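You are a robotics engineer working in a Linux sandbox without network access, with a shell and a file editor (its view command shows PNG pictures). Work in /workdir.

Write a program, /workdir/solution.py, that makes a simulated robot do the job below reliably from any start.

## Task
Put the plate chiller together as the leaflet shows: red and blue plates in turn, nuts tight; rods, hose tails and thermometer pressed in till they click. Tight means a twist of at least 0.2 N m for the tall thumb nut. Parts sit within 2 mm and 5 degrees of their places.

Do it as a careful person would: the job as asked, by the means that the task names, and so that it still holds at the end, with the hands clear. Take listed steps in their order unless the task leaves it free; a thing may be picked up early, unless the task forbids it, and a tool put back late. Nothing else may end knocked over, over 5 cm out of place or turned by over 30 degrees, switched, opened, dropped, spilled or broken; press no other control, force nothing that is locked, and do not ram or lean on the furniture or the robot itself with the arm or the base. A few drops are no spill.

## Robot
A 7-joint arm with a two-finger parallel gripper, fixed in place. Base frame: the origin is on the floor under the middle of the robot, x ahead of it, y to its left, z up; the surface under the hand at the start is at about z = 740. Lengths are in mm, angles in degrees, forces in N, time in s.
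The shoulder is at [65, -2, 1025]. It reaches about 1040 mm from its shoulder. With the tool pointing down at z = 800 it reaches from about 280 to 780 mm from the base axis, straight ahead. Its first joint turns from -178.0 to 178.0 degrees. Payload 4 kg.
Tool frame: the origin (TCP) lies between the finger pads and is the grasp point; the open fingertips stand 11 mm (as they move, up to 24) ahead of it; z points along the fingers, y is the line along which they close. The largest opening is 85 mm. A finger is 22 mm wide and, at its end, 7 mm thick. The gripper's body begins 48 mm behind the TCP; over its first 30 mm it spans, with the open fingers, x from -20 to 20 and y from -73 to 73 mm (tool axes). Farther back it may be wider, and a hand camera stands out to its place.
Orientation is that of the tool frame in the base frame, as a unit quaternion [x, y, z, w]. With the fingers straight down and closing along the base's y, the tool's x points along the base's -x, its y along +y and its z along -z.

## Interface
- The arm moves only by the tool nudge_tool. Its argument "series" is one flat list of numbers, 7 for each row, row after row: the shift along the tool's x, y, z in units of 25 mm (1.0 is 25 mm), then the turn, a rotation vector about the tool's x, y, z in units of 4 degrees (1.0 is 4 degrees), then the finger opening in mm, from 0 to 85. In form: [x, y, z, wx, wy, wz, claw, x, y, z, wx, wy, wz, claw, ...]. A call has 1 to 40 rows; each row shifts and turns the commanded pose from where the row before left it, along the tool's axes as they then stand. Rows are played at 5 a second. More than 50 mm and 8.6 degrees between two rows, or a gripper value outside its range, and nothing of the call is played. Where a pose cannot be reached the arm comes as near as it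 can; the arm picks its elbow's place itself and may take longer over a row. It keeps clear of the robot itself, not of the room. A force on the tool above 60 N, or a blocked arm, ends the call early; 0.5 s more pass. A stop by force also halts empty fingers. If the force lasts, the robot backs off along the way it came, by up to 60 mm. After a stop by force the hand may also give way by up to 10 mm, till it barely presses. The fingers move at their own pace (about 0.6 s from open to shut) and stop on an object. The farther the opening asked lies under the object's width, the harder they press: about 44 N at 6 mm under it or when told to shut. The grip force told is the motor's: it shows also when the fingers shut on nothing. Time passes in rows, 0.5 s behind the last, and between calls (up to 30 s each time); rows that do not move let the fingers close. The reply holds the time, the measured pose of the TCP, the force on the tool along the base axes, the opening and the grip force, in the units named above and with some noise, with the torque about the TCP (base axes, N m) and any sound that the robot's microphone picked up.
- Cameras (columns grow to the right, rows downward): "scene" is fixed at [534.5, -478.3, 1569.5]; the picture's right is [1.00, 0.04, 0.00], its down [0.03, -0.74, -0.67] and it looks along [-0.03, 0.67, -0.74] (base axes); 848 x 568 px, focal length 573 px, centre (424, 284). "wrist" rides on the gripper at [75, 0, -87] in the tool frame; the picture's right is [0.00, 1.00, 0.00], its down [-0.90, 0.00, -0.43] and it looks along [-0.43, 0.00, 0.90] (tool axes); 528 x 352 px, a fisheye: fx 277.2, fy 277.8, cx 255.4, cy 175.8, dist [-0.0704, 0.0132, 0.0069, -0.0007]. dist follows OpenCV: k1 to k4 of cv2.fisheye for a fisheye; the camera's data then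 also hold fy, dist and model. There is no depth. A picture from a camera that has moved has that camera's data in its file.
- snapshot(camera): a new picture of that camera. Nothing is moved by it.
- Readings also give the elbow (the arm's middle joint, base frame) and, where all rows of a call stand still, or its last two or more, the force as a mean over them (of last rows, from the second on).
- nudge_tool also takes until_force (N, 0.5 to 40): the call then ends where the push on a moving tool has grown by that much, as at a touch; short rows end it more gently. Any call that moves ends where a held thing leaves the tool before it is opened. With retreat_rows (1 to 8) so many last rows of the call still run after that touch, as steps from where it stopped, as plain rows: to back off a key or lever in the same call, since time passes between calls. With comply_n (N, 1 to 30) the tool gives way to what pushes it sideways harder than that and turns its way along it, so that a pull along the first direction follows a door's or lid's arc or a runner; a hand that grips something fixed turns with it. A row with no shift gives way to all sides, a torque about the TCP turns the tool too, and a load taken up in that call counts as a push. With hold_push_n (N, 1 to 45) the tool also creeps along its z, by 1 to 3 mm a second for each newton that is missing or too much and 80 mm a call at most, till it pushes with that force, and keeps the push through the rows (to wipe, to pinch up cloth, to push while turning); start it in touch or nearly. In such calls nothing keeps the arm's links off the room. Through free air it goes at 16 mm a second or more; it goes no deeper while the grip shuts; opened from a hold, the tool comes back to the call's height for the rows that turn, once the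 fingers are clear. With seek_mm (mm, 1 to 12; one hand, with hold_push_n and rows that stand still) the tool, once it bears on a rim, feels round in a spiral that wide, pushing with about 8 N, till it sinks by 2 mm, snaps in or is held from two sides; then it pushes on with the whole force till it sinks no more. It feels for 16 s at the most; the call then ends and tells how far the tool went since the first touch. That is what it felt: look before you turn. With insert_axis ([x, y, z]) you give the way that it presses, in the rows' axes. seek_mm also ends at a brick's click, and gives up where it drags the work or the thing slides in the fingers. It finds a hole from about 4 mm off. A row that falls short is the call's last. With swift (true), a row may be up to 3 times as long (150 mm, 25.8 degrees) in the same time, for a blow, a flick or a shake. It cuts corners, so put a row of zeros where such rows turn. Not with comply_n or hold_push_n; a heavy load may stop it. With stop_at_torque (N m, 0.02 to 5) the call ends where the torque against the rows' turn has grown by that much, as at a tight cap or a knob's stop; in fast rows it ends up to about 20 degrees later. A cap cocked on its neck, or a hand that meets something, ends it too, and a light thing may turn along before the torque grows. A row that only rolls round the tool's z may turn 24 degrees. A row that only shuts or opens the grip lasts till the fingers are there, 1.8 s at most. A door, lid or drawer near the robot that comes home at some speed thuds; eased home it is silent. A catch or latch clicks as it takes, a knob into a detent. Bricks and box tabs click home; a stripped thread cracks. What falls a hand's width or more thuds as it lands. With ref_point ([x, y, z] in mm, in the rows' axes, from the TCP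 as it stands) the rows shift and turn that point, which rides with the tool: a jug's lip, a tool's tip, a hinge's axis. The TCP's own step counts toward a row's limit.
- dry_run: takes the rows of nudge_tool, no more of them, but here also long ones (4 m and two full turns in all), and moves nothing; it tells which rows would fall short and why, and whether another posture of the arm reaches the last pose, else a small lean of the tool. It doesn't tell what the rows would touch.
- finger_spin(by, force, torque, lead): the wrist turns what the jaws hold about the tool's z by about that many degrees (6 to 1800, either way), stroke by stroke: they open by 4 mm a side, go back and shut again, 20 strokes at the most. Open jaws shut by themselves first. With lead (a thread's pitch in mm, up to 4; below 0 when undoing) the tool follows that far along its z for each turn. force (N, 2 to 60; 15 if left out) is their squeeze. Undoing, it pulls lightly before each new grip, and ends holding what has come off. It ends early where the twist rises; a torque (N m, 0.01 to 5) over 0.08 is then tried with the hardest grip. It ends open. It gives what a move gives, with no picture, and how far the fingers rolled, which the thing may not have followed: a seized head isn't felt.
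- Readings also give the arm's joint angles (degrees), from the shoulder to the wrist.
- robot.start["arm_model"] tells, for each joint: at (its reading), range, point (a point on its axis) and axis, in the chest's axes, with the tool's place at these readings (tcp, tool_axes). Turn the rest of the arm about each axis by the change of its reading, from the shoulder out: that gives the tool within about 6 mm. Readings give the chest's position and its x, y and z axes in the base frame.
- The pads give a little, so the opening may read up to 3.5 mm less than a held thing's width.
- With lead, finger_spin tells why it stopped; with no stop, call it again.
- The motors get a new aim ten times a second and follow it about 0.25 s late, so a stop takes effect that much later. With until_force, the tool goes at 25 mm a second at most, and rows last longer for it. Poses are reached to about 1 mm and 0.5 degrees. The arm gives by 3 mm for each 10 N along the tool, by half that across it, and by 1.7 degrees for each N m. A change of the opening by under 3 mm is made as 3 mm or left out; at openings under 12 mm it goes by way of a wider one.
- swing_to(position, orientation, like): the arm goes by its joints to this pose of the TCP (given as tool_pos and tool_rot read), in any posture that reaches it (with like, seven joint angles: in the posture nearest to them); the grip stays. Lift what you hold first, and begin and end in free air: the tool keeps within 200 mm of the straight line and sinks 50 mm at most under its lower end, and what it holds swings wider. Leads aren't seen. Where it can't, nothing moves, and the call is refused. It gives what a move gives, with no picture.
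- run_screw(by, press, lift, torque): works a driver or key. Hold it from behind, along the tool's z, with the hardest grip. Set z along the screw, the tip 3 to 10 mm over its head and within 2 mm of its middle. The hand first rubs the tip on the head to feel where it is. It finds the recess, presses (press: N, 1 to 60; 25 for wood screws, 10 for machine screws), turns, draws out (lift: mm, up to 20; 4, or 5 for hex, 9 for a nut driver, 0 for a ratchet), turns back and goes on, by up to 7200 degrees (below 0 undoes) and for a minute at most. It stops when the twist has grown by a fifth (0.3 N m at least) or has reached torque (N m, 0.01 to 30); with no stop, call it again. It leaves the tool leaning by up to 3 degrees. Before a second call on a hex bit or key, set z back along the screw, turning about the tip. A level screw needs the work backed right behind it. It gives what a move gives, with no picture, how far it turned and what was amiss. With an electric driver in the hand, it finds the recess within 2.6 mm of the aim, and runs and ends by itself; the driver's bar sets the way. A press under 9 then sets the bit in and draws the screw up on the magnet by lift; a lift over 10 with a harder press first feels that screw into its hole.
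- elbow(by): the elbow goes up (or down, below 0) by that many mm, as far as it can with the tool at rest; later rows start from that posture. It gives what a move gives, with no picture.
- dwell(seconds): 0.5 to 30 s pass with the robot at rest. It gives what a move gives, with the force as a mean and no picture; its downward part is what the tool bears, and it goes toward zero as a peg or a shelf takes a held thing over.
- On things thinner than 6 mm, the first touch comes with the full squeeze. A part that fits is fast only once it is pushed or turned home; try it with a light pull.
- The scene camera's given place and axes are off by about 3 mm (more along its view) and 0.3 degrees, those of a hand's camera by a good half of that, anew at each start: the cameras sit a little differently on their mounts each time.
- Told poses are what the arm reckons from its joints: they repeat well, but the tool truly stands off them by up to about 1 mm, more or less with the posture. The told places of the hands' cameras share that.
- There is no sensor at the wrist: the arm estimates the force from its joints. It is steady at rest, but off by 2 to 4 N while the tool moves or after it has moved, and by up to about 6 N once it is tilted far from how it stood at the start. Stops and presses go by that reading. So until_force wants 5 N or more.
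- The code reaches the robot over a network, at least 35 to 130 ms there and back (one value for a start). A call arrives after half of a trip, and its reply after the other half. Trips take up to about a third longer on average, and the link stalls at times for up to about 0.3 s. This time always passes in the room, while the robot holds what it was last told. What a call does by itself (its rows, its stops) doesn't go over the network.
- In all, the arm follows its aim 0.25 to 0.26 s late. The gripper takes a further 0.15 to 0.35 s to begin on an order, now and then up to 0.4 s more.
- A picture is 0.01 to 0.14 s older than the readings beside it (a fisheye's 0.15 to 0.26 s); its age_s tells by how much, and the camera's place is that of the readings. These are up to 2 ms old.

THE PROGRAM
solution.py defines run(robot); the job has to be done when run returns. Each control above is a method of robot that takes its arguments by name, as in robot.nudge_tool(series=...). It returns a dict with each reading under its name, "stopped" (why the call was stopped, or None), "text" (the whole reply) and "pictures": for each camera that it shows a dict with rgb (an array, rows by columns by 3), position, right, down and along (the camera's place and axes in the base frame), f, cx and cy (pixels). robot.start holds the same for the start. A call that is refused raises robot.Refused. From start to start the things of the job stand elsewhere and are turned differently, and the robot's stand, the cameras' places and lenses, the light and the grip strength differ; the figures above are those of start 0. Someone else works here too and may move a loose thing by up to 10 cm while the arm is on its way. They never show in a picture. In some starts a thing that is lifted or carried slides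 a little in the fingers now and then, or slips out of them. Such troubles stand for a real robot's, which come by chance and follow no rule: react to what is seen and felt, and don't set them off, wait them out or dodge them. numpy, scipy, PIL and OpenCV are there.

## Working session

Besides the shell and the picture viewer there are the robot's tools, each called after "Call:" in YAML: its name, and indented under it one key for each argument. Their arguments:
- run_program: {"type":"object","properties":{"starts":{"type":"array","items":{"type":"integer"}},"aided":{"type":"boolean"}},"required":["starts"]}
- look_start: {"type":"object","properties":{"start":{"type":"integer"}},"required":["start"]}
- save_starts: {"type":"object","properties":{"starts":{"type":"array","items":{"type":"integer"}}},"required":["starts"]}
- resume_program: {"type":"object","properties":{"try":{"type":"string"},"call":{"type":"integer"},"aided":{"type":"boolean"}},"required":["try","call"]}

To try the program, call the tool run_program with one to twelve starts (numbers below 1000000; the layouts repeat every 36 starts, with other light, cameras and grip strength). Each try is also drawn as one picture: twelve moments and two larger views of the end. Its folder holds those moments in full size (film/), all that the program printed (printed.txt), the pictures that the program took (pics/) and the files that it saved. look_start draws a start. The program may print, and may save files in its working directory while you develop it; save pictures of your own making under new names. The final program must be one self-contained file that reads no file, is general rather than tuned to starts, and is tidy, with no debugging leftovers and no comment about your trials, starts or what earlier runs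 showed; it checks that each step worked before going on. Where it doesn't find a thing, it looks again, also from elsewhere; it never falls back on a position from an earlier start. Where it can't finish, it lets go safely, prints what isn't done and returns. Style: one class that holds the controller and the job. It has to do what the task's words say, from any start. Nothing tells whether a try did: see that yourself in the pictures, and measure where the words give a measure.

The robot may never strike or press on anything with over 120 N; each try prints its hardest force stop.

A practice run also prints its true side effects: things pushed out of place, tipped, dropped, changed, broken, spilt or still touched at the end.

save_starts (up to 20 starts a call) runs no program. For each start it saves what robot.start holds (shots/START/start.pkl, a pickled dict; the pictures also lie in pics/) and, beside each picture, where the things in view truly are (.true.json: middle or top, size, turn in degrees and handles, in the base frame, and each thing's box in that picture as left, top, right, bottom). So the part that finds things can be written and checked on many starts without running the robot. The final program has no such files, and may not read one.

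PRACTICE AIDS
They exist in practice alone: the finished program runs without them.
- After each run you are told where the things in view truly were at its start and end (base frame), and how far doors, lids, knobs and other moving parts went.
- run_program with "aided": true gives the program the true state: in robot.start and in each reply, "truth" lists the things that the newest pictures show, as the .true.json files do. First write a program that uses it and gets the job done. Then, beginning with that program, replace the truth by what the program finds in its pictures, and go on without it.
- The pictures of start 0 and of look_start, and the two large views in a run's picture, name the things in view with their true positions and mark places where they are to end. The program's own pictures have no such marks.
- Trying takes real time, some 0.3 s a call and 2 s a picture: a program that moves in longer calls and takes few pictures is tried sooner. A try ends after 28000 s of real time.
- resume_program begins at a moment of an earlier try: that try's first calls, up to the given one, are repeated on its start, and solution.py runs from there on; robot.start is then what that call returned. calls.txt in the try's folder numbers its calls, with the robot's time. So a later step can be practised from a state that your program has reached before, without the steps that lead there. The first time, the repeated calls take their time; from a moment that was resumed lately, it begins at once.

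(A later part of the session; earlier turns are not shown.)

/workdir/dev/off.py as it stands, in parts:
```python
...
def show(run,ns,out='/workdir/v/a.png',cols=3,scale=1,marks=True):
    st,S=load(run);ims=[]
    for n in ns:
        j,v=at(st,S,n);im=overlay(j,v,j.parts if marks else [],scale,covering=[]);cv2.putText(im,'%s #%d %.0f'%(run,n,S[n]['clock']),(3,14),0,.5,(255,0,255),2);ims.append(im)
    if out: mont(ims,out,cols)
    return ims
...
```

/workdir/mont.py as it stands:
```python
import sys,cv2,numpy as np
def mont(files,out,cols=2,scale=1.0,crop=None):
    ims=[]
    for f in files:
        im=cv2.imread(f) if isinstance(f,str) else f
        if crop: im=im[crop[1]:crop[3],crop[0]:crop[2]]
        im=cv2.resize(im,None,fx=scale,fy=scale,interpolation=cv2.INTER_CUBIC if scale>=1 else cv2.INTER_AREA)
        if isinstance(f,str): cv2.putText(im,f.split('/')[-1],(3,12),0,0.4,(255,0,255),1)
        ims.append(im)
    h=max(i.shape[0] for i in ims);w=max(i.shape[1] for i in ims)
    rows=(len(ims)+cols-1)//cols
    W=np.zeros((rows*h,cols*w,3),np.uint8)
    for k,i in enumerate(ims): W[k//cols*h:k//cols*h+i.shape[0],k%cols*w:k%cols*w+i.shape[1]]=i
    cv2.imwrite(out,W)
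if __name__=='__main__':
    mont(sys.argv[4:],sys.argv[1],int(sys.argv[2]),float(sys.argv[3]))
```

```bash
cd /workdir; cat dev/src/50_grip.py
```

```text
    # ---- Gripping

    def rated(self, part, pos, axes, width, cost):
        """The grip at that pose with the opening to come with, or None where there is no room or reach for it."""
        joints = self.posture(pos, axes)
        if joints is None:
            return None
        ignore = [part] + [other for other in self.parts if other.kind == 'rack' and part.kind == 'plate']
        need = 1.5 + 1.5 * part.misses
        for spare in (3.5,) if part.kind == 'plate' else (16, 9, 7):
            room = self.room(pos, axes, width + spare, ignore=ignore)
            if room > need:
                room = min([room, self.room(pos, axes, width, ignore=ignore)]
                           + [self.room(pos - back * axes[:, 2], axes, width + spare, ignore=ignore) for back in (20, 45, 70)])
            if room > need:
                cost += 0.6 * max(0, 10 - room) + 0.5 * (16 - spare)
                cost += abs(joints[6]) / 50 + abs(joints[4]) / 40 + max(0, 30 - joints[5]) / 8
                return SimpleNamespace(pos=pos, axes=axes, width=width, opening=width + spare, cost=cost)
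        return None

    def end_grips(self, part):
        """Grips from the part's upper end, with which it can be put in its place; the best first."""
        width, deepest, shallowest, most = END_GRIPS[part.kind]
        grips = []
        for slants in ([0], [slant for slant in (-8, 8, -16, 16) if abs(slant) <= most]):
            for turned, slant in product(range(0, 360, 180 if part.kind == 'plate' else 15), slants):
                axes = part.axes @ facing(turned, slant)
                for tips in np.arange(deepest, shallowest + 0.1, 2):
                    pos = point_of(part, 0, 0, tips + 8) - axes[:, 2] * (fingertip(width) - 8)
                    cost = tips - deepest + abs(slant) / 4 + (part.kind == 'cover') * abs(wrap(turned, 180)) / 5
                    grip = self.rated(part, pos, axes, width, cost)
                    if grip is not None:
                        grips.append(grip)
                        break
            if grips:
                break
        return sorted(grips, key=lambda grip: grip.cost)

    def side_grips(self, part):
        """Grips across a round part that close level, with the fingers upright or leaning; the best first."""
        level = abs(part.axes[2, 2]) > 0.98
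        yaws = range(0, 360, 20) if level else heading(part.axes[:, 2]) + np.array([0, 180])
        leans = (-45, -30, 0, 25, 35, 45, 55) if level else range(-50, 56, 5)
        grips = []
        for (rank, (width, along)), yaw, lean in product(enumerate(SIDE_GRIPS[part.kind][:1 if level else 2]), yaws, leans):
            place, axes = point_of(part, 0, 0, along), facing(yaw, lean)
            sin, cos = np.sin(np.radians(abs(lean))), np.cos(np.radians(lean))
            deepest = min(place[2] - surface(part)[:, 2].min() - 1.8, 17)
            for depth in (deepest, 0.7 * deepest):
                across = max(0, 11 - depth / (sin + cos)) * min(1, abs(lean) / 30)
                pos = place - axes @ [-np.sign(lean) * across, 0, fingertip(width) - (depth - (11 - across) * sin) / cos]
                grip = self.rated(part, pos, axes, width, abs(lean) / 10 + deepest - depth + 5 * rank)
                if grip is not None:
                    grips.append(grip)
                    break
        return sorted(grips, key=lambda grip: grip.cost)

    def cramped_grips(self, part):
        """Steep grips on a part that lies close to other things, the best first; also along a tail, by its collar's crown."""
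        grips = []
        for flip, lean, x in product((0, 180), (0, -12, 12), (0, -4, 4, -8, 8)):
            for (width, along), y in product(SIDE_GRIPS[part.kind], (0, -2, 2)):
                place, axes = point_of(part, 0, 0, along), facing(heading(part.axes[:, 2]) + flip, lean)
                depth = min(place[2] - surface(part)[:, 2].min() - 1.8, 17) - (11 + x * np.sign(lean)) * abs(lean) / 57
                if width > 13 or x * (axes[:, 0] @ part.axes[:, 2]) * (along - 21) <= 0:
                    cost = abs(x) / 3 + abs(y) + abs(lean) / 5 + abs(along - 21) / 10
                    grips.append(self.rated(part, place - axes @ [x, y, fingertip(width) - depth], axes, width, cost))
            if part.kind == 'tail':
                axes = part.axes @ turn([90, 0, 0])
                axes = turn(axes[:, 1] * (lean + np.degrees(np.arctan2(-axes[2, 0], -axes[2, 2])))) @ axes @ yawed(flip)
                pos = point_of(part, 0, 0, 20) - axes @ [0.75 * x, 0, fingertip(16) + 5.5]
                grips.append(self.rated(part, pos, axes, 16, 3 + abs(x) / 4 + abs(lean) / 5))
        return sorted(filter(None, grips), key=lambda grip: grip.cost)

    def working_grips(self, part):
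        """Grips with which the part can be put in its place, the best first; a lying rod is taken aslant."""
        grips = self.end_grips(part)
        if part.kind == 'rod' and not grips:
            return [grip for grip in self.side_grips(part) if abs(slant_in(grip, part)) > 128]
        return grips

    def take(self, part, grip):
        """Comes up to the part, looks once more from close by, grips it and lifts it."""
        way = grip.axes[:, 2]
        local = (surface(part) - grip.pos) @ grip.axes
        back = fingertip(grip.width) - local[abs(local[:, 0]) < 25, 2].min() + 12
        on_part = (grip.pos - part.pos) @ part.axes, part.axes.T @ grip.axes
        wide = max(grip.opening, 66) if part.kind == 'plate' else grip.opening
        self.travel(self.within_reach(grip.pos - way * (back + 22), grip.axes), grip.axes, wide)
        short = self.feel(self.within_reach(grip.pos - way * back, grip.axes))
        if not self.confirm(part, self.look()) or short > 3:
            part.seen = False
            raise RuntimeError(f'the {name_of(part.kind, part.colour)} is not where it was')
        pos, axes = point_of(part, *on_part[0]), part.axes @ on_part[1]
        self.move(pos - way * (back - 4), axes)
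        if wide > grip.opening:
            self.feel(pos + max(0, 751.5 - pos[2] + fingertip(grip.width)) * UP)
            self.jaws(grip.opening)
        under = hand_points(pos, axes, grip.width)[:, 2].min() - surface(part)[:, 2].min()
        flat = part.kind in ('plate', 'rod') and 0 < under < 3
        short = self.feel(pos - 5 * UP, 5.0, 3.0) - 5 if flat else self.feel(pos)
        if short > (9 if part.kind == 'plate' and not flat else 3):
            part.seen, part.misses = False, part.misses + 1
            raise RuntimeError(f'the fingers met something beside the {name_of(part.kind, part.colour)}')
        self.jaws(0)
        if not -4 < self.opening - grip.width < 2.5:
            part.seen, part.misses = False, part.misses + 1
            self.jaws(grip.opening)
            raise RuntimeError(f'the fingers missed the {name_of(part.kind, part.colour)}')
        self.centre_in_jaws(part)
        part.misses = 0
        self.move(*self.eased(self.aim + 20 * UP, self.aim_axes), step=10)

    def centre_in_jaws(self, part):
        """The closing jaws bring the part to their middle and square to their pads."""
        across = self.axes[:, 1]
        hub = centre(part)
        if part.kind == 'plate':
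            square = np.cross(part.axes[:, 1], across) * np.sign(part.axes[:, 1] @ across)
        elif abs(part.axes[:, 2] @ across) > 0.7:
            square, hub = np.zeros(3), point_of(part, 0, 0, 20)
        else:
            square = np.cross(across, part.axes[:, 2]) * (part.axes[:, 2] @ across)
        rotation = turn(np.degrees(square))
        part.pos = hub + rotation @ (part.pos - hub) - across * ((hub - self.pos) @ across)
        part.axes = rotation @ part.axes
        self.hold(part)

    def free_spots(self, part):
        """Bare places on the table where the arm works well, the nearest to the part first."""
        spots = self.shoulder * [1, 1, 0] + np.array(list(product(range(-700, 701, 25), range(-700, 701, 25), [TABLE + 6])))
        out = np.hypot(*(spots - self.shoulder)[:, :2].T)
        spots = spots[(out > 300) & (out < 660)]
        border = np.float32(self.table_outline)
        spots = spots[[cv2.pointPolygonTest(border, (float(x), float(y)), True) > 70 for x, y, _ in spots]]
        for other in self.parts:
            if other is not part:
                spots = spots[gap(spots, other) > (70 if other.kind == 'leaflet' else 38)]
            if other.kind == 'leaflet':
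                spots = spots[(spots - other.pos) @ other.axes[:, 1] < 0]
        return sorted(spots, key=lambda spot: level_distance(spot, part.pos))[:120]

    def plan_turn(self, part):
        """A grip, and a pose to set the part down from, after which it is easier to take by its upper end; or None."""
        def easy(trial):
            if self.end_grips(trial) or part.axes[2, 2] < -0.5 < trial.axes[2, 2]:
                return True
            return part.kind != 'thermometer' and any(abs(slant_in(grip, trial)) > 128 for grip in self.side_grips(trial))

        grips, ways = self.side_grips(part), []
        for rank, tilt in enumerate(SET_DOWN_TILTS[part.kind]):
            tilting = [(grip.cost + abs(lean) / 10 + 18 * rank, grip, lean)
                       for grip, side in product(grips, (1, -1) if tilt else (1,))
                       for lean in [wrap(side * (180 - tilt) - slant_in(grip, part))] if -50.5 < lean < 55.5]
            ways += sorted(tilting, key=lambda way: way[0])[:6]
        ways += [(grip.cost + 20, grip, np.degrees(np.arcsin(grip.axes[2, 0]))) for grip in self.cramped_grips(part)[:3]]
        spots = self.free_spots(part)
        others, self.parts = self.parts, [other for other in self.parts if other is not part]
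        try:
            for _, grip, lean in sorted(ways, key=lambda way: way[0]):
                at, held_axes = (part.pos - grip.pos) @ grip.axes, grip.axes.T @ part.axes
                for spot, turned in product(spots, (0, 30, -30, 60, -60, 90, -90, 135, -135, 180)):
                    axes = facing(heading(grip.axes[:, 0]) + turned, lean)
                    trial = resting(part.kind, spot, axes @ held_axes, TABLE, part.colour)
                    pos = trial.pos - axes @ at
                    fall = max(0, TABLE + 1.3 - hand_points(pos, axes, grip.width)[:, 2].min())
                    if fall > (7 if part.axes[2, 2] < -0.5 else 0.5):
                        break
                    pos = pos + fall * UP
                    if self.posture(pos, axes) is not None and all(
                            self.room(pos + shift, axes, grip.width + 16) > 10
                            for shift in (0, 25 * UP, -40 * axes[:, 2])) and easy(trial):
                        return grip, pos, axes
        finally:
            self.parts = others
        return None

    def turn_round(self, part, grip, pos, axes):
        """Sets a part down elsewhere or stands it up, to grip it anew."""
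        self.take(part, grip)
        self.travel(self.within_reach(pos + 24 * UP, axes), axes, floor=TABLE + 20)
        self.set_down(pos)

    def set_down(self, pos):
        part, width = self.held, self.opening
        self.feel(pos - 3 * UP, 5.0, 3.0)
        self.move(self.pos + 0.3 * UP)
        self.jaws(width + 16)
        self.move(self.within_reach(self.aim - 40 * self.aim_axes[:, 2], self.aim_axes), step=15)
        tilt = min((rest[0] for rest in RESTS[part.kind]), key=lambda rest: abs(rest - angle_between(part.axes[:, 2], UP)))
        lies = resting(part.kind, centre(part), yawed(heading(part.axes[:, 2])) @ turn([0, tilt, 0]), TABLE)
        part.pos, part.axes = lies.pos, lies.axes

    def draw_nearer(self, plate):
        """Slides a plate that is out of reach along its rack, to an empty place nearer the arm."""
        if not self.confirm(plate, self.look_at(plate.pos)):
            plate.seen = False
            return
        way = plate.axes[:, 1] * np.sign(plate.axes[:, 1] @ (self.shoulder - plate.pos))
        ignore = [plate] + [part for part in self.parts if part.kind == 'rack']
        length = next((places * RACK_PITCH for places in (1, 2, 3)
                       if level_distance(plate.pos + places * RACK_PITCH * way, self.shoulder) < 712), None)
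        for lean, side in product((15, 22, 29, 36, 42), (1, -1)) if length else []:
            axes = facing(heading(-side * way), side * lean)
            touch = plate.pos - way * (28 + 4 * np.tan(np.radians(lean))) - 1.0 * UP - axes @ [-11 * side, 0, fingertip(60)]
            stops = [touch - 9 * way + 30 * UP, touch - 9 * way, touch + length / 2 * way, touch + length * way]
            if all(self.posture(pos, axes) is not None and self.room(pos, axes, 60, ignore=ignore) > 5 for pos in stops):
                self.travel(stops[0], axes, 60)
                if self.feel(stops[1]) < 3:
                    plate.pos = plate.pos + way * max(0, length - self.feel(stops[3], 10.0, 5.0))
                self.move(self.aim - 6 * way + 6 * UP)
                self.move(self.aim + 30 * UP)
                return
        plate.seen, plate.misses = False, 0
        raise RuntimeError('there is no way to grip the gasket plate')

    def fetch(self, kind, colour):
        """Ends with such a part in the hand, held so that it can be put in its place."""
        part = None
        for _ in range(6):
            loose = [other for other in self.parts if other.kind == kind and colour in (None, other.colour) and not other.fixed]
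            for other in loose:
                if not other.seen:
                    self.search(other)
            loose.sort(key=lambda other: (other is not part, level_distance(other.pos, self.shoulder)))
            for other in loose:
                for grip in self.working_grips(other):
                    return self.take(other, grip)
            if not loose:
                self.find_missing(kind, colour)
            elif kind == 'plate':
                self.draw_nearer(loose[0])
            else:
                part, plan = next(((other, plan) for other in loose if kind in SIDE_GRIPS
                                   for plan in [self.plan_turn(other)] if plan), (loose[0], None))
                if plan is None:
                    part.seen, part.misses = False, 0
                    raise RuntimeError(f'there is no way to grip the {name_of(kind, part.colour)}')
                self.turn_round(part, *plan)
        raise RuntimeError(f'no {name_of(kind, colour)} could be taken')

    def find_missing(self, kind, colour):
        """Looks over the whole table, and on top of things, for a part that has not been seen yet."""
        for _, tint, count in (entry for entry in KIT if entry[0] == kind and colour in (None, entry[1])):
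            if sum(part.kind == kind and part.colour == tint for part in self.parts) < count:
                part = resting(kind, (self.block or self.base).pos, np.eye(3), TABLE - 60, tint)
                part.seen = False
                return self.search(part)
```

```bash
cd /workdir; cat dev/src/60_job.py; cat dev/devwrap.py; cat dev/off.py; cat dev/ed.py; cat solution.py
```

```text
    # ---- Putting together

    def seat_pose(self, holder, place, turned):
        """The tool's pose that has the held part upright at a place on the holder."""
        axes = holder.axes @ yawed(turned) @ self.held_axes.T
        return point_of(holder, *place) - axes @ self.held_at, axes

    def line_up(self, holder, place, entry):
        """Brings the held part to just over where it enters, by sight; gives the tool's pose with the part seated."""
        part = self.held
        for _ in range(3):
            ways = []
            for turned in range(0, 360, 180 if part.kind in BOXES else 10):
                pos, axes = self.seat_pose(holder, place, turned)
                joints = self.posture(pos, axes)
                if joints is not None:
                    room = 10 if part.kind == 'plate' else self.room(pos, axes, self.opening + 10)
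                    ways.append((abs(joints[6]) / 40 - min(room, 10), turned))
            if not ways:
                raise RuntimeError('the chiller is out of reach')
            turned = min(ways)[1]
            pos, axes = self.seat_pose(holder, place, turned)
            over = max(entry + 18, (CARRY_HEIGHT if part.kind in BOXES else 0) - point_of(holder, *place)[2])
            self.travel(pos + over * UP, axes)
            view = self.look()
            if part.kind != 'rod' or self.held_axes[2, 2] > -0.9:
                self.sight_hold(view)
            if self.sight_chiller(view):
                if part.kind == 'rod':
                    self.feel_hold(0.87 * np.array(place))
                pos, axes = self.seat_pose(holder, place, turned)
                self.move(pos + (entry + 8) * UP, axes, 10)
                miss = (point_of(holder, *place) - part.pos) * [1, 1, 0]
                self.move(self.aim + miss - 4 * UP)
                return self.aim * [1, 1, 0] + pos[2] * UP
        raise RuntimeError('the chiller does not stay in its place')

    def feel_hold(self, place):
        """Measures how far the rod stands out of the fingers, by touching the base with it."""
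        spot = point_of(self.base, *place[:2], 15)
        self.move(self.aim + (spot - self.held.pos) * [1, 1, 0], step=10)
        if self.feel(self.aim + spot - self.held.pos - 8 * UP, 6.0, 4.0) > 2:
            self.held.pos[2] = spot[2]
            self.hold(self.held)
        self.move(self.aim + (spot[2] - self.held.pos[2] + 8) * UP, step=10)

    def bear_down(self, force, **options):
        self.press(force, insert_axis=(-UP @ self.aim_axes).tolist(), **options)

    def leave(self, part, holder, place, spare=12):
        """Lets go of a part that is in its place, and lifts the hand clear of it."""
        self.jaws(self.opening + spare)
        turned = heading(part.axes[:, 0] @ holder.axes)
        part.pos, part.axes = point_of(holder, *place), holder.axes @ yawed(180 * round(turned / 180))
        part.fixed = True

    def lies_right(self, part):
        """Whether a picture shows the part level, in its place and at its height on the chiller."""
        view = self.look()
        self.sight_chiller(view)
        trial = thing(part.kind, part.pos, part.axes, part.colour)
        self.fit(trial, [view], (1.5, 1.5, 4, 2, 2, 1) if part.kind in BOXES else (1, 1, 2, 0, 0, 0))
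        slack = 1 if part.kind in BOXES else 1.6
        return (trial.match > LEAST_MATCH[part.kind] / slack and abs(trial.pos[2] - part.pos[2]) < 3 * slack
                and level_distance(trial.pos, part.pos) < 2.5 * slack and angle_between(trial.axes[:, 2], UP) < 3)

    def stack_plate(self, level):
        part, place = self.held, (0, 0, 15 + PLATE_PITCH * level)
        seated = self.line_up(self.base, place, 79 - place[2])
        tips = part.pos[2] - (self.pos[2] - fingertip(self.opening))
        if self.feel(seated + max(-1, tips + 1.5) * UP, 8.0) > 6:
            raise RuntimeError('the gasket plate does not go down the rods')
        self.leave(part, self.base, place, 10)
        self.rise()
        if not self.lies_right(part):
            part.fixed = part.seen = False
            raise RuntimeError('the gasket plate does not lie flat on the stack')

    def lay_cover(self):
        part, place = self.held, (0, 0, 15 + PLATE_PITCH * 8)
        seated = self.line_up(self.base, place, 83 - place[2])
        if self.feel(seated - 2 * UP, 12.0) > 10:
            self.bear_down(14, seek_mm=4)
            if self.feel(np.r_[self.aim[:2], seated[2] - 2], 12.0) > 10:
                raise RuntimeError('the pressure plate does not go over the studs')
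        self.leave(part, self.base, place)
        self.rise(CARRY_HEIGHT + 50)
        if not self.lies_right(part):
            part.fixed = part.seen = False
            raise RuntimeError('the pressure plate does not lie flat on the stack')

    def push_in(self, holder, place, entry):
        """Presses the held rod, hose tail or thermometer into its hole till it clicks."""
        part = self.held
        seated = self.line_up(holder, place, entry)
        self.clicked = False
        if self.feel(seated - 2 * UP, 7.0, 3.0) > entry - 3 and not self.clicked:
            self.bear_down(10, seek_mm=4)
            if self.pos[2] - seated[2] > entry - 2 and not self.clicked:
                raise RuntimeError(f'the {name_of(part.kind, part.colour)} does not find its hole')
        if not self.clicked and self.held_axes[2, 2] < -0.9:
            self.feel(np.r_[self.aim[:2], seated[2] - 9], 22.0, 2.0)
        self.move(np.r_[self.aim[:2], self.pos[2]])
        self.leave(part, holder, place)
        self.rise(surface(part)[:, 2].max() + entry + 30)
        if not self.clicked:
            self.press_home(part, entry)

    def press_home(self, part, entry):
        """Presses on top of a part with shut fingers, where the grip's friction is not enough."""
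        top = np.r_[part.pos[:2], surface(part)[:, 2].max() + fingertip(0)]
        self.jaws(0)
        self.move(top + (entry + 3) * UP, turn(-lean_of(self.aim_axes)) @ self.aim_axes, 10)
        self.feel(top + 3 * UP, 7.0, 3.0)
        self.feel(top - 20 * UP, 40.0, 1.0)
        if not self.clicked and self.pos[2] > top[2] - 4:
            self.bear_down(45)
        proud = self.pos[2] - top[2]
        self.move(top + (entry + 10) * UP)
        if not self.clicked and abs(proud) > 1.5:
            part.fixed = part.seen = False
            part.pos = part.pos + max(proud, 0) * UP
            raise RuntimeError(f'the {name_of(part.kind, part.colour)} did not click')

    def set_nut(self, stud):
        part, place = self.held, (*stud, 65.3)
        seated = self.line_up(self.base, place, 83 - place[2])
        if self.feel(seated - 2 * UP, 6.0, 3.0) > 9:
            self.bear_down(9, seek_mm=4)
            if self.feel(np.r_[self.aim[:2], seated[2] - 2], 6.0, 3.0) > 9:
                raise RuntimeError('the thumb nut does not go over its stud')
        self.leave(part, self.base, place, 9)
        self.rise(TABLE + 126)
        if not self.lies_right(part):
            part.fixed = part.seen = False
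            raise RuntimeError('the thumb nut does not sit on its stud')
        return part

    def tighten(self, nut):
        """Screws a nut down stroke by stroke, the last part with the twist watched; tells how far it went round."""
        place, before = self.fingers_on(nut), nut.screwed
        for _ in range(12):
            self.roll(self.joints[6] - 145)
            self.move(place)
            self.jaws(0)
            if not 21 < self.opening < 28:
                raise RuntimeError('the fingers missed the thumb nut')
            self.move(place - 1.2 * UP)
            twists = [0, 0]
            if nut.screwed < 1500:
                self.roll(290)
                nut.screwed += 290
            while nut.screwed > 1500 and self.joints[6] > -135 and min(twists[-2:]) < TIGHT:
                self.roll(24)
                nut.screwed += 24
                twists.append(self.reply['moment'][2])
            self.jaws(34)
            if min(twists[-2:]) > TIGHT + max(0, self.reply['moment'][2]):
                nut.pos = np.r_[nut.pos[:2], self.cover.pos[2] + 10]
                self.rise()
                return nut.screwed - before
        raise RuntimeError('a thumb nut does not get tight')

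    def fingers_on(self, nut):
        """Brings the open fingers round the nut's knob, just above the sockets; gives the tool's place."""
        for _ in range(3):
            over = np.r_[nut.pos[:2], TABLE + 126]
            self.travel(over, facing(heading(over - self.shoulder) + np.clip(self.joints[6], -120, 120)), 36)
            if self.sight_chiller(self.look()):
                place = np.r_[nut.pos[:2], TABLE + 77.7 + fingertip(25)]
                self.move(np.r_[place[:2], self.aim[2] - 4])
                if self.feel(place) < 3:
                    return place
                self.rise()
        raise RuntimeError('the fingers do not get round the thumb nut')

    def attempt(self, step, tries=3):
        """Does a step, and again from a raised hand if it goes amiss."""
        for left in reversed(range(tries)):
            try:
                return step()
            except RuntimeError as problem:
                if not left:
                    raise
                print(f'Trying again: {problem}.')
                self.back_off()

    def install(self, kind, colour, put_in_place):
        """Fetches a part and puts it in its place, again if it is lost or does not go in."""
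        def step():
            if self.held is None:
                self.fetch(kind, colour)
            return put_in_place()

        return self.attempt(step, 10)

    def back_off(self):
        """Opens fingers that hold nothing, and lifts the hand."""
        if self.held is None and self.reply['gripper_force'] > 5:
            self.jaws(self.opening + 12)
        height = np.clip(self.aim[2] + 15, CARRY_HEIGHT + 40, max(self.aim[2], CARRY_HEIGHT + 120))
        self.glide([self.eased(np.r_[self.aim[:2], height], self.aim_axes)], 15)

    def fit_rods(self):
        for hole in ROD_HOLES:
            self.install('rod', None, lambda: self.push_in(self.base, (*hole, 3.5), 11.5))

    def fit_plates(self):
        for level in range(8):
            self.install('plate', ('red', 'blue')[level % 2], lambda: self.stack_plate(level))

    def fit_cover(self):
        self.install('cover', None, self.lay_cover)

    def fit_nuts(self):
        nuts = []
        for stud in STUDS:
            nuts.append(self.install('nut', None, lambda: self.set_nut(stud)))
            self.attempt(lambda: self.tighten(nuts[-1]))
        for _ in range(3):
            if max([self.attempt(lambda: self.tighten(nut)) for nut in nuts]) <= 72:
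                return

    def fit_tails(self):
        def push_tail():
            free = sockets[self.held.colour]
            self.push_in(self.cover, (*free[-1], 13), 12)
            free.pop()

        self.attempt(self.sight_cover)
        sockets = {colour: list(places) for colour, places in SOCKETS.items()}
        while any(sockets.values()):
            self.install('tail', None, push_tail)

    def fit_thermometer(self):
        self.install('thermometer', None, lambda: self.push_in(self.cover, (0, 0, 10.5), 17.5))

    def let_go(self):
        """Sets down whatever is still in the hand, and lifts the hand clear."""
        self.back_off()
        if self.held is not None:
            spot = self.free_spots(self.held)[0]
            low = self.pos + np.r_[spot[:2] - centre(self.held)[:2], TABLE - surface(self.held)[:, 2].min()]
            self.travel(low + 30 * UP, self.aim_axes)
            self.feel(low - 3 * UP)
            self.jaws(self.opening + 16)
        self.rise(TABLE + 220)

    def run(self):
        steps = [('finding the kit', lambda: self.attempt(self.survey)), ('guide rods', self.fit_rods), ('gasket plates', self.fit_plates),
                 ('pressure plate', self.fit_cover), ('thumb nuts', self.fit_nuts), ('hose tails', self.fit_tails),
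                 ('thermometer', self.fit_thermometer)]
        try:
            while steps:
                steps[0][1]()
                steps.pop(0)
            print('The plate chiller is put together.')
        except (RuntimeError, self.robot.Refused) as problem:
            print(f'Stopped: {problem}. Not done:', ', '.join(name for name, _ in steps))
        try:
            self.let_go()
        except (RuntimeError, self.robot.Refused) as problem:
            print(f'The hand could not be cleared: {problem}.')


def run(robot):
    ChillerAssembly(robot).run()
"""development wrapper: logs calls and keeps pictures"""
import sys,pickle,time,traceback,copy
from chiller import *
np.set_printoptions(precision=1,suppress=True,linewidth=250)
def pose(p): return '%s %s y%.1f t%.1f m%.2f'%(name_of(p.kind,p.colour),p.pos,heading(p.axes[:,0]),angle_between(p.axes[:,2],UP),p.match)
class Dev(ChillerAssembly):
    def __init__(s,robot):
        s.L=open('log.txt','w',buffering=1);s.S=open('shots.pk','wb');s.n=0;s.depth=0;s.t0=time.process_time();s.w0=time.time();s.pending=None
        pickle.dump({k:v for k,v in robot.start.items()},s.S)
        super().__init__(robot)
    def log(s,*a): print('%6.1f'%s.reply['clock'],' '*s.depth,*a,file=s.L)
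    def state(s): return copy.deepcopy({k:v for k,v in s.__dict__.items() if k in('parts','base','block','cover','held','held_at','held_axes','mount','table_outline','table_colour','table_sector','aim','aim_axes','claw','pos','axes','opening','joints')})
    def read(s,r):
        super().read(r)
        x=[l[:110] for l in r.get('text','').split('\n') if l.startswith(('heard','stopped','the tool went')) or 'short' in l]
        x=[l.split(';')[0].replace('the force on the tool changed by as much as was asked','touch') for l in x]
        if x: s.log('   >',s.pos,'F',r['ft_force'],'g',s.opening,x)
    tw=''
    def fit(s,part,*a,**k):
        s.lastfit=part;return super().fit(part,*a,**k)
    def roll(s,a,**k):
        r=super().roll(a,**k);s.tw+=' %s%.2f'%('' if a==24 else '(%.0f)'%a,s.reply['moment'][2]);return r
    def jaws(s,o):
        super().jaws(o)
        if o==34 and s.tw: s.log('twist',s.tw,'| %.2f'%s.reply['moment'][2],s.pos,'j',np.round(s.joints[[2,6]]));s.tw=''
    def develop(s,pic,pos,axes,opening):
        v=super().develop(pic,pos,axes,opening);v.n=s.n
        ok,buf=cv2.imencode('.png',pic['rgb'])
        pickle.dump(dict(pic,rgb=buf,n=s.n,state=s.state(),clock=s.reply['clock']),s.S);s.S.flush();s.n+=1
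        return v
def wrapm(name,after=None,before=None):
    f=getattr(ChillerAssembly,name,None)
    if f is None: return
    def g(s,*a,**k):
        if before: s.log(name,before(s,*a,**k))
        s.depth+=1
        try: r=f(s,*a,**k)
        except RuntimeError as e:
            if not getattr(e,'logged',0): s.log('!!',name,e,s.pos,s.joints);e.logged=1
            raise
        finally: s.depth-=1
        if after: s.log(name+':',after(s,r,*a,**k))
        return r
    setattr(Dev,name,g)
wrapm('survey',lambda s,r:'mount %s cpu %.0f\n'%(s.mount.round(2).tolist(),time.process_time()-s.t0)+'\n'.join('      '+pose(p) for p in s.parts))
wrapm('install',lambda s,r,*a:'done cpu %.0f wall %.0f'%(time.process_time()-s.t0,time.time()-s.w0),lambda s,k,c,*a:(k,c))
wrapm('travel',lambda s,r,p,*a,**k:'%s e%s j%s'%(s.pos,s.pos-p,np.round(s.joints[[2,4,6]])))
wrapm('swing',lambda s,r,*a,**k:'%s'%s.joints)
wrapm('feel',lambda s,r,p,*a,**k:'short %.1f at %s e%s %s'%(r,s.pos,s.pos-p,a))
wrapm('press',lambda s,r,f,*a,**k:'%s %s F%s clicked %s'%(f,s.pos,s.reply['ft_force'],s.clicked))
wrapm('confirm',lambda s,r,p,v,*a:'#%d %s %s'%(v.n,r,pose(p)))
wrapm('search',lambda s,r,p:'#%d %s'%(s.n-1,pose(p)),lambda s,p:pose(p))
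wrapm('take',lambda s,r,p,g:'open %.1f F%.0f at %s'%(s.opening,s.reply['gripper_force'],s.held_at),lambda s,p,g:'%s lean %.0f open %.0f cost %.1f'%(pose(p),angle_between(g.axes[:,2],-UP),g.opening,g.cost))
wrapm('sight_hold',lambda s,r,v:'#%d at %s m%.2f tilt %.1f'%(v.n,s.held_at,s.held.match,angle_between(s.held_axes[:,2],-UP)))
wrapm('lies_right',lambda s,r,p:'%s d%s %s'%(r,s.lastfit.pos-p.pos,pose(s.lastfit)))
wrapm('sight_cover',lambda s,r:'%s | %s'%(pose(s.base),pose(s.cover)))
wrapm('feel_hold',lambda s,r,p:'at %s'%s.held_at)
wrapm('press_home',lambda s,r,p,e:'clicked %s'%s.clicked)
wrapm('plan_turn',lambda s,r,p:'None '+pose(p) if r is None else 'to %s lean %.0f width %.0f cpu %.0f'%(r[1],angle_between(r[2][:,2],-UP),r[0].width,time.process_time()-s.t0))
wrapm('draw_nearer',lambda s,r,p:pose(p),lambda s,p:pose(p))
wrapm('tighten',lambda s,r,n,*a:'%.0f deg'%r)
wrapm('line_up',lambda s,r,h,p,e:'miss %s'%(point_of(h,*p)-s.held.pos))
for n in ('move','fetch','push_in','stack_plate','lay_cover','set_nut','sight_chiller','look_at','send'): wrapm(n)
def guard(j,f):
    try: f()
    except Exception: traceback.print_exc(file=j.L);traceback.print_exc(limit=-2,file=sys.stdout)
    j.log('END cpu %.0f'%(time.process_time()-j.t0));pickle.dump(dict(n=-1,state=j.state()),j.S);j.S.close();j.L.close()
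wrapm('find_anywhere',lambda s,r,p,v,w:'%s views %s cpu %.0f'%(pose(r) if r else None,[x.n for x in v],time.process_time()-s.t0))
class Drop(Dev):
    """lets parts fall on purpose, to practise finding them again"""
    P={'rod':.4,'plate':.17,'cover':.4,'nut':.35,'tail':.12,'thermometer':.4}
    armed=False;rng=None;dropped=()
    def travel(s,*a,**k):
        if s.rng is None: s.rng=np.random.default_rng(int(s.robot.start['pictures']['scene']['rgb'].sum())+s.SEED)
        s.armed=s.held is not None and not any(s.held is p for p in s.dropped) and s.rng.random()<s.P[s.held.kind]
        try: return super().travel(*a,**k)
        finally: s.armed=False
    SEED=0
    def send(s,rows,**o):
        if s.armed and len(rows)>5:
            s.armed=False;s.dropped+=(s.held,)
            n=min(len(rows),36);k=int(n*s.rng.uniform(.7 if s.rng.random()<.5 else .1,1))
            s.log('DROP',pose(s.held),'row',k,'of',len(rows))
            rows=[list(r) for r in rows[:k+4]]+[[0]*7]*2
            for r in rows[max(k-2,0):]: r[6]=min(85,s.opening+16)
            s.read(s.robot.nudge_tool(series=[float(v) for r in rows for v in r]))
            lost,s.held=s.held,None;lost.seen=False
            s.jaws(0);s.aim,s.aim_axes=s.pos,s.axes
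            raise RuntimeError(f'the {name_of(lost.kind, lost.colour)} was let fall')
        return super().send(rows,**o)
    def attempt(s,step,tries=3): return super().attempt(step,min(tries,5))
    def tighten(s,nut): return 0
    def install(s,kind,colour,put):
        try: return super().install(kind,colour,put)
        except RuntimeError as e:
            s.log('!! GIVEN UP',kind,e);print('GIVEN UP',kind,e)
            s.let_go()
            bad=[p for p in s.parts if p.kind==kind and not p.fixed and colour in (None,p.colour)]
            bad.sort(key=lambda p:not any(p is q for q in s.dropped))
            s.parts=[p for p in s.parts if p is not bad[0]]
            if kind in('tail','cover','plate'): raise
"""offline helpers"""
import sys,pickle,time; sys.path.insert(0,'/workdir'); sys.path.insert(0,'/workdir/dev')
from chiller import *
from mont import mont
np.set_printoptions(precision=1,suppress=True,linewidth=200)
RUNS=['012_start0','012_start1','012_start2','012_start5','012_start9','012_start13','012_start15','012_start21','012_start23','012_start29','012_start31']
def job(run):
    V,st=pickle.load(open(f'/workdir/runs/{run}/shots.pkl','rb'))
    j=ChillerAssembly.__new__(ChillerAssembly)
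    try: ChillerAssembly.__init__(j,SimpleNamespace(start=st))
    except Exception as e: print('init',e)
    W=[]
    for v in V:
        w=j.develop(v,v['tool_pos'],v['tool_axes'],v['opening']);w.rgb=v['rgb'];w.tag=v.get('tag');w.truth=v.get('truth');w.opening=v['opening'];W.append(w)
    return j,W,st
def overlay(j,view,parts,scale=2,crop=None,mask=False,covering=()):
    im=cv2.resize(view.rgb[...,::-1],None,fx=scale,fy=scale,interpolation=cv2.INTER_CUBIC)
    if mask:
        m=cv2.resize(view.free,None,fx=scale,fy=scale,interpolation=cv2.INTER_NEAREST);c,_=cv2.findContours(m,cv2.RETR_LIST,cv2.CHAIN_APPROX_NONE);cv2.drawContours(im,c,-1,(255,255,0),1)
    for p in parts:
        if p.kind=='rack': continue
        loc,ac,fo,cl=j.measure_lines(p,view,2,covering);of=fo-(project(view,j.mount,loc@p.axes.T+p.pos)*ac).sum(1)
        for q,o,c in zip((project(view,j.mount,loc@p.axes.T+p.pos)+.5)*scale-.5,of,cl):
            cv2.circle(im,tuple(np.int32(np.round(q*4))),4,(0,255,255) if abs(o)<.9 and c>.5 else (255,0,255),-1,shift=2)
    if crop is not None:
        u=(project(view,j.mount,crop[0][None])[0]+.5)*scale
        im=cv2.getRectSubPix(im,crop[1],(float(u[0]),float(u[1])))
    return im
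NAMES={'chiller base':'base','red gasket plate':'plate','blue gasket plate':'plate','black pressure plate':'cover','brass guide rod':'rod','tall thumb nut':'nut'}
def from_truth(t):
    k=NAMES[t['name']];return resting(k,t['centre'],yawed(t['yaw']),t['foot_top_z'][0],t['name'].split()[0] if k=='plate' else None)
def load(run):
    f=open(f'/workdir/runs/{run}/shots.pk','rb');st=pickle.load(f);S=[]
    while 1:
        try: S.append(pickle.load(f))
        except Exception: break
    return st,S
def at(st,S,n):
    """job as it stood when picture n was taken, and the view"""
    import copy
    j=ChillerAssembly(SimpleNamespace(start=st));j.__dict__.update(copy.deepcopy(S[n]['state']));[vars(p).setdefault(k,0) for p in j.parts for k in('misses','screwed')];return j,(view(j,S[n]) if 'rgb' in S[n] else None)
def view(j,p):
    q=dict(p,rgb=cv2.imdecode(p['rgb'],1));s=p['state'];v=j.develop(q,s['pos'],s['axes'],s['opening']);v.rgb=q['rgb'];v.n=p['n'];return v
def show(run,ns,out='/workdir/v/a.png',cols=3,scale=1,marks=True):
    st,S=load(run);ims=[]
    for n in ns:
        j,v=at(st,S,n);im=overlay(j,v,j.parts if marks else [],scale,covering=[]);cv2.putText(im,'%s #%d %.0f'%(run,n,S[n]['clock']),(3,14),0,.5,(255,0,255),2);ims.append(im)
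    if out: mont(ims,out,cols)
    return ims
def plan(j,size=430,window=None,marks=()):
    w=j.table_window() if window is None else window;s=size/max(w[2]-w[0],w[3]-w[1])
    im=np.full((size,size,3),255,np.uint8);P=lambda p:np.int32(np.stack([(p[...,0]-w[0])*s,size-(p[...,1]-w[1])*s],-1))
    cv2.polylines(im,[P(j.table_outline)],True,(0,160,0),1)
    for r in (236,728): cv2.circle(im,tuple(int(v) for v in P(j.shoulder)),int(r*s),(200,200,200),1)
    for p in j.parts:
        c={'red':(0,0,220),'blue':(220,0,0)}.get(p.colour,(60,60,60))
        for q in pieces(p.kind): cv2.polylines(im,[cv2.convexHull(P(q@p.axes.T+p.pos))],True,c,1)
    for m in marks: cv2.circle(im,tuple(int(v) for v in P(m)),int(35*s),(255,0,255),1)
    return im
def layouts():
    for run,(st,parts,outl) in pickle.load(open('/workdir/dev/layouts.pk','rb')).items():
        j=ChillerAssembly(SimpleNamespace(start=st));j.parts=parts;j.table_outline=outl
        for k in('base','block','cover'): setattr(j,k,next(p for p in parts if p.kind==k))
        yield run,j
import glob,os,copy
def surveys(pattern='01[4-9]_*'):
    return [os.path.basename(os.path.dirname(f)) for f in sorted(glob.glob(f'/workdir/runs/{pattern}/shots.pk'))]
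def after_survey(run):
    """job with leaflet, cover and mount as after calibration, and the ten views"""
    st,S=load(run)
    k=next(i for i,s in enumerate(S) if np.any(s['state']['mount']))
    j,_=at(st,S,k);V=[view(j,S[i]) for i in range(k)]
    full=at(st,S,next(i for i,s in enumerate(S) if s['state']['base'] is not None and any(p.kind=='rack' for p in s['state']['parts'])))[0]
    j.parts=[p for p in j.parts if p.kind in('leaflet','cover')];j.base=j.block=None
    return j,V,full
"""small editing helpers for the source pieces"""
import glob,re
FILES=sorted(glob.glob('/workdir/dev/src/*.py'))
def sub(old,new,count=1):
    hits=[(f,open(f).read()) for f in FILES];hits=[(f,t) for f,t in hits if old in t]
    assert sum(t.count(old) for f,t in hits)==count,(old,[(f,t.count(old)) for f,t in hits])
    for f,t in hits: open(f,'w').write(t.replace(old,new))
def method(name,new,indent='    '):
    """replace a method (or function with indent='') by new text; '' deletes"""
    for f in FILES:
        t=open(f).read();m=re.search(r'^%sdef %s\(.*?(?=^\n*(%s\S|\S)|\Z)'%(indent,name,indent),t,re.S|re.M)
        if m:
            s=m.start();rest=t[s:].split('\n');n=1
            while n<len(rest) and (rest[n]=='' or rest[n].startswith(indent+' ')): n+=1
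            while rest[n-1]=='': n-=1
            tail=rest[n:]
            if not new.strip():
                while tail and tail[0]=='' and len(tail)>1: tail=tail[1:]
            open(f,'w').write(t[:s]+(new.strip('\n')+'\n' if new.strip() else '')+'\n'.join(tail));return
    raise KeyError(name)
import sys
sys.path.insert(0,'/workdir/dev')
from devwrap import *
def run(robot):
    j=Drop(robot);guard(j,j.run)
```

```bash
cd /workdir/runs; ls 016_start32; grep -n "install ('tail'" 016_start32/log.txt | head -1; awk '/install \(.tail/{f=1} f' 016_start32/log.txt | cut -c1-230 | head -120
```

```text
calls.txt
film
film.png
log.txt
pics
printed.txt
shots.pk
solution.py
438:1334.6  install ('tail', None)
1334.6  install ('tail', None)
1334.6    plan_turn: to [663.4  56.5 767.1] lean 55 width 18 cpu 341
1334.6    take blue hose tail [497.3 -96.6 749. ] y-34.6 t90.0 m0.50 lean 35 open 34 cost 4.0
1340.3      swing: [22.4 40.6  1.2 74.7 -0.8 64.8 93.7]
1346.5     travel: [ 546.3 -131.3  814.3] e[-0.4 -0.6 -0.6] j[ 30. -30.  -1.]
1348.1     feel: short -0.4 at [ 536.1 -123.2  796.6] e[-0.2  0.4 -0.2] ()
1349.2     confirm: #93 False blue hose tail [497.3 -96.6 749. ] y-34.6 t90.0 m0.11
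1349.2     !! take the blue hose tail is not where it was [ 536.2 -123.6  796.8] [ -8.8  67.5  30.   53.1 -30.3 100.7   0.1]
1351.2    search blue hose tail [497.3 -96.6 749. ] y-34.6 t90.0 m0.11
1354.4       swing: [-19.9  58.9   0.6  47.6  -9.3 107.6 -14.5]
1359.0      travel: [ 519.3 -106.   948.3] e[-0.3 -0.1  0. ] j[ 22. -11. -80.]
1368.4      travel: [ 517.4 -116.2  947.9] e[ 0.4  0.2 -0.4] j[-20.  11.  81.]
1369.5     find_anywhere: None views [94, 95] cpu 344
1377.3     travel: [ 316.   548.6 1066.7] e[ 0.3  0.1 -0.4] j[-24.  15. -11.]
1381.3     travel: [ 530.8  380.7 1067.3] e[ 0.6 -0.2  0.2] j[-15.  10.  -7.]
1385.7     travel: [ 649.   135.2 1067.3] e[-0.6 -1.   0.2] j[-9.  5. -4.]
1389.8     travel: [ 648.5 -137.5 1067.7] e[-1.1 -1.5  0.6] j[ 0. -0.  0.]
1393.7     travel: [ 413.9  -18.8 1043.7] e[-1.5 -0.3  0.6] j[-5. -0.  0.]
1397.3     travel: [ 378.8  155.5 1043.5] e[-1.  -0.6  0.4] j[-18.  -2.   3.]
1401.2     travel: [ 263.2  291.  1043.2] e[-0.9 -0.6  0.1] j[-32.  -5.   6.]
1402.3     find_anywhere: blue hose tail [ 96.2 320.3 813. ] y-0.0 t0.6 m0.32 views [94, 95, 96, 97, 98, 99, 100, 101, 102] cpu 357
1418.8       swing: [ 49.6  -4.7  -4.7 114.4  -0.6  52.3   0.9]
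1421.6      travel: [ 81.3 322.4 992.9] e[-0.2  0.2 -0.1] j[-22.   3. -96.]
1431.0      travel: [110.8 318.9 993.1] e[-0.5  0.1  0.1] j[-35.   5.  87.]
1432.1     find_anywhere: None views [103, 104] cpu 358
1432.1     !! search a blue hose tail is not to be seen [110.8 318.9 993.2] [ 49.6   7.8 -34.7 110.1   4.9  63.4  87.1]
1434.1    search blue hose tail [497.3 -96.6 749. ] y-34.6 t90.0 m0.11
1437.1       swing: [ 79.1   5.7  -1.5 111.    0.   63.2  92.8]
1448.0      travel: [ 518.3 -106.9  946.6] e[-1.3 -1.  -1.7] j[ 65. -36. -58.]
1453.7       swing: [-11.8  26.9   2.   90.   -1.1  63.  -89.5]
1461.9      travel: [ 517.2 -117.2  948.5] e[ 0.2 -0.8  0.2] j[-42.  24.  70.]
1463.0     find_anywhere: None views [105, 106] cpu 359
1467.7      swing: [-15.2  27.1  -1.3  89.7   0.9  63.3  89.9]
1473.7     travel: [ 235.6  578.6 1067.1] e[-1.3 -0.2  0. ] j[-12.   7.  -5.]
1477.8     travel: [ 472.3  442.  1067.5] e[-0.4 -0.6  0.4] j[-2.  1. -0.]
1481.8     travel: [ 624.3  215.5 1068.2] e[-0.6 -1.4  1.1] j[ 6. -4.  4.]
1486.1     travel: [ 661.9  -53.6 1068.3] e[-0.9 -1.   1.2] j[14. -8.  6.]
1490.0     travel: [ 413.7   30.6 1043.7] e[-0.8 -0.5  0.6] j[ 8.  1. -1.]
1493.6     travel: [ 353.8  198.1 1043.9] e[-1.2 -1.   0.8] j[-7. -0.  0.]
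1497.3     travel: [ 220.4  316.2 1043.9] e[-1.2 -1.   0.8] j[-22.  -3.   3.]
1498.5     find_anywhere: None views [105, 106, 107, 108, 109, 110, 111, 112, 113] cpu 372
1498.5     !! search a blue hose tail is not to be seen [ 220.7  316.  1044.1] [ 39.2  -4.7 -21.7 113.9  -2.6  52.7   3.3]
1511.8    search blue hose tail [497.3 -96.6 749. ] y-34.6 t90.0 m0.11
1520.0      travel: [ 518.6 -108.   949.7] e[-1.  -2.1  1.4] j[ 25. -13. -79.]
1523.9       swing: [-11.4  27.2   2.4  89.6  -1.1  63.5 -89.5]
1532.2      travel: [ 517.1 -116.7  948.6] e[ 0.1 -0.3  0.3] j[-42.  23.  71.]
1533.2     find_anywhere: None views [114, 115] cpu 373
1538.0      swing: [-15.1  27.2  -1.1  89.4   0.8  63.6  90. ]
1544.2     travel: [ 154.9  598.5 1067.5] e[0.2 0.8 0.4] j[-14.   9.  -6.]
1548.3     travel: [ 407.3  495.3 1067.8] e[ 0.2 -0.5  0.7] j[-4.  2. -1.]
1552.4     travel: [ 589.   292.3 1068. ] e[-0.2 -1.2  0.9] j[ 4. -2.  2.]
1556.4     travel: [ 663.5   30.3 1068. ] e[-0.8 -1.5  0.9] j[11. -7.  6.]
1560.3     travel: [ 406.1   79.5 1044.2] e[-0.6 -0.7  1.1] j[ 5.  1. -0.]
1563.9     travel: [ 323.7  237.2 1044.3] e[-0.8 -1.   1.2] j[-10.  -1.   1.]
1567.6     travel: [ 174.9  335.8 1043.7] e[-1.  -0.8  0.6] j[-24.  -4.   4.]
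1568.7     find_anywhere: None views [114, 115, 116, 117, 118, 119, 120, 121, 122] cpu 388
1568.7     !! search a blue hose tail is not to be seen [ 175.2  335.7 1043.8] [ 44.1  -4.8 -24.  114.   -3.7  52.4   4.5]
1583.9    search blue hose tail [497.3 -96.6 749. ] y-34.6 t90.0 m0.11
1593.5      travel: [ 518.5 -107.3  949.6] e[-1.1 -1.4  1.3] j[ 26. -13. -78.]
1597.5       swing: [-12.   27.2   1.9  89.4  -1.1  63.7 -89.5]
1605.7      travel: [ 517.1 -116.2  948.6] e[0.1 0.2 0.3] j[-42.  24.  70.]
1606.8     find_anywhere: None views [123, 124] cpu 390
1611.8      swing: [-15.1  27.2  -1.1  89.6   0.8  63.5  90.3]
1617.5     travel: [ 315.2  548.6 1067.3] e[-0.5  0.1  0.2] j[-9.  5. -4.]
1621.6     travel: [ 530.5  380.3 1067.1] e[ 0.3 -0.6  0. ] j[-1.  0.  0.]
1625.7     travel: [ 649.1  135.4 1067.8] e[-0.5 -0.8  0.7] j[ 9. -6.  5.]
1629.7     travel: [ 648.3 -136.9 1068.6] e[-1.3 -0.9  1.5] j[ 17. -10.   8.]
1633.5     travel: [ 413.6  -19.1 1043.8] e[-1.8 -0.6  0.7] j[11.  2. -2.]
1637.2     travel: [ 379.2  155.9 1043.7] e[-0.6 -0.2  0.6] j[-4. -0.  0.]
1640.9     travel: [ 263.5  291.4 1043.1] e[-0.6 -0.2 -0. ] j[-19.  -2.   3.]
1642.0     find_anywhere: blue hose tail [104.7 308.2 858.8] y-180.0 t179.0 m0.29 views [123, 124, 125, 126, 127, 128, 129, 130, 131] cpu 404
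1658.7      travel: [ 88.7 310.  987.5] e[-1.  -0.7 -0.3] j[-28.   3. -96.]
1662.7       swing: [ 78.8   4.8  -5.8 113.1   0.5  62.1 -93.1]
1670.9      travel: [119.3 306.9 987.9] e[-0.1  0.5  0.1] j[-14.   1.  91.]
1672.0     find_anywhere: None views [132, 133] cpu 405
1672.0     !! search a blue hose tail is not to be seen [119.3 306.9 987.9] [ 66.2   5.1 -13.7 112.9   1.4  62.   91.3]
1672.0  !! GIVEN UP tail a blue hose tail is not to be seen
1675.9  END cpu 405
```

```bash
cd /workdir/runs; sed -n 1,30p 016_start32/log.txt | cut -c1-200 | grep -v travel; grep -n "heard\|DROP\|!!" 016_start32/log.txt | cut -c1-200 | head -60; cd ..; cat > /tmp/a.py <<'E'
import sys;sys.path.insert(0,'/workdir/dev')
from off import *
show('016_start32',[2,3,4,93,94,95],cols=3)
E
python3 /tmp/a.py
```

```text
   7.8   swing: [70.5 21.6 -3.4 82.5  1.9 47.9 -1. ]
  56.6  survey: mount [1.7, 0.15, -2.45, 0.01, 0.05, 0.01] cpu 24
      leaflet [614.1 399.4 740. ] y-47.7 t28.7 m0.65
      pressure plate [339.2 185.3 740. ] y137.9 t0.0 m0.71
      base [565.5 234.  740. ] y40.8 t0.0 m0.56
      block [501.1  53.4 740. ] y-44.6 t0.0 m0.70
      red gasket plate [206.4 436.4 754. ] y136.6 t0.0 m0.74
      red gasket plate [146.8 374.  754. ] y136.6 t0.0 m0.74
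      red gasket plate [264.9 498.8 754. ] y136.5 t0.0 m0.67
      red gasket plate [324.3 561.  754. ] y136.6 t0.0 m0.64
      blue gasket plate [822.1  61.5 754. ] y133.3 t0.0 m0.67
      blue gasket plate [ 634.2 -114.6  754. ] y133.3 t0.0 m0.65
      blue gasket plate [759.6   2.8 754. ] y133.2 t0.0 m0.64
      blue gasket plate [697.  -55.9 754. ] y133.2 t0.0 m0.61
      guide rod [567.9  27.2 754. ] y-44.6 t0.0 m0.52
      guide rod [474.  120.3 754. ] y-44.6 t0.0 m0.45
      red hose tail [649.  163.2 749. ] y145.7 t90.0 m0.57
      red hose tail [606.9  37.7 749. ] y140.6 t90.0 m0.42
      blue hose tail [687.2 179.5 749. ] y101.9 t90.0 m0.62
      blue hose tail [497.3 -96.6 749. ] y-34.6 t90.0 m0.50
54: 104.8         > [502.3 177.9 807.2] F [-5.2, -2.8, 21.2] g 8.1 ['heard: snap']
72: 135.0         > [630.  287.5 807.4] F [-3.7, -3.1, 18.2] g 7.5 ['heard: snap']
133: 249.6       DROP blue gasket plate [697.  -57.3 774.4] y133.3 t0.2 m0.74 row 1 of 6
134: 253.2       !! move the blue gasket plate was let fall [696.2 -57.8 880.5] [ 10.2  56.8  41.2  53.9 -34.   79.4 -24. ]
215: 423.8          > [789.1  28.2 781.2] F [0.3, -1.4, 2.2] g 60.1 ['heard: thud']
216: 424.6          > [788.5  29.1 811. ] F [-0.1, -0.9, 0.4] g 60.1 ['heard: thud']
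225: 440.6      DROP blue gasket plate [760.4   1.7 774.1] y133.4 t0.3 m0.71 row 22 of 24
226: 448.1      !! travel the blue gasket plate was let fall [565.4 232.  847.7] [20.8 44.2 -6.8 79.   5.7 56.9 11.8]
269: 536.5      DROP thumb nut [365.1 302.4 760.2] y-0.0 t0.0 m0.48 row 7 of 11
270: 541.4      !! travel the thumb nut was let fall [560.7 172.9 868.1] [21.8 39.5  5.  83.6 -3.8 57.5 -9.7]
289: 624.1      DROP thumb nut [413.7 390.2 760.2] y0.0 t0.2 m0.47 row 11 of 12
290: 629.2      !! travel the thumb nut was let fall [560.4 172.5 865.7] [ 36.8  41.9  31.3  85.  -23.9  59.9   6.3]
336: 753.9    !! fetch there is no way to grip the thumb nut [567.2 293.5 865.7] [ 40.7  38.7   9.8  88.8   4.4  39.5 -36.1]
344: 773.2    !! fetch there is no way to grip the thumb nut [588.  280.5 948.6] [ 18.6  45.6 -21.1  58.7  15.3  78.   81.6]
355: 850.8    !! fetch there is no way to grip the thumb nut [568.7 110.7 922.1] [  0.7  36.3 -19.6  81.2  12.8  64.7  81.4]
366: 929.4    !! fetch there is no way to grip the thumb nut [602.4 305.1 926.1] [ 21.7  50.  -19.   53.6  14.7  78.3  83.4]
374: 968.2    !! fetch there is no way to grip the thumb nut [650.9 259.9 948.1] [ 18.3  53.  -16.3  42.4  12.9  85.6  84.7]
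375: 968.2  !! GIVEN UP nut there is no way to grip the thumb nut
378: 992.1    !! fetch there is no way to grip the thumb nut [651.1 259.8 959.9] [ 18.5  52.9 -16.3  40.6  12.9  87.6  84.9]
388:1042.0     !! take the thumb nut is not where it was [581.5 351.3 793.2] [  75.9   93.9   51.    42.4   22.    84.5 -132.9]
402:1110.3    !! fetch there is no way to grip the thumb nut [557.6 151.6 958.3] [ -6.1  38.9 -42.2  77.4  26.3  73.3  71.2]
416:1206.2    !! fetch there is no way to grip the thumb nut [567.8 156.3 959.4] [ -5.   40.3 -41.7  74.6  26.5  74.6  72.2]
430:1297.8    !! fetch there is no way to grip the thumb nut [594.  113.4 907.3] [-10.5  45.9 -43.6  76.3  31.9  69.9  68.6]
431:1297.8  !! GIVEN UP nut there is no way to grip the thumb nut
445:1349.2     !! take the blue hose tail is not where it was [ 536.2 -123.6  796.8] [ -8.8  67.5  30.   53.1 -30.3 100.7   0.1]
463:1432.1     !! search a blue hose tail is not to be seen [110.8 318.9 993.2] [ 49.6   7.8 -34.7 110.1   4.9  63.4  87.1]
479:1498.5     !! search a blue hose tail is not to be seen [ 220.7  316.  1044.1] [ 39.2  -4.7 -21.7 113.9  -2.6  52.7   3.3]
494:1568.7     !! search a blue hose tail is not to be seen [ 175.2  335.7 1043.8] [ 44.1  -4.8 -24.  114.   -3.7  52.4   4.5]
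513:1672.0     !! search a blue hose tail is not to be seen [119.3 306.9 987.9] [ 66.2   5.1 -13.7 112.9   1.4  62.   91.3]
514:1672.0  !! GIVEN UP tail a blue hose tail is not to be seen
```

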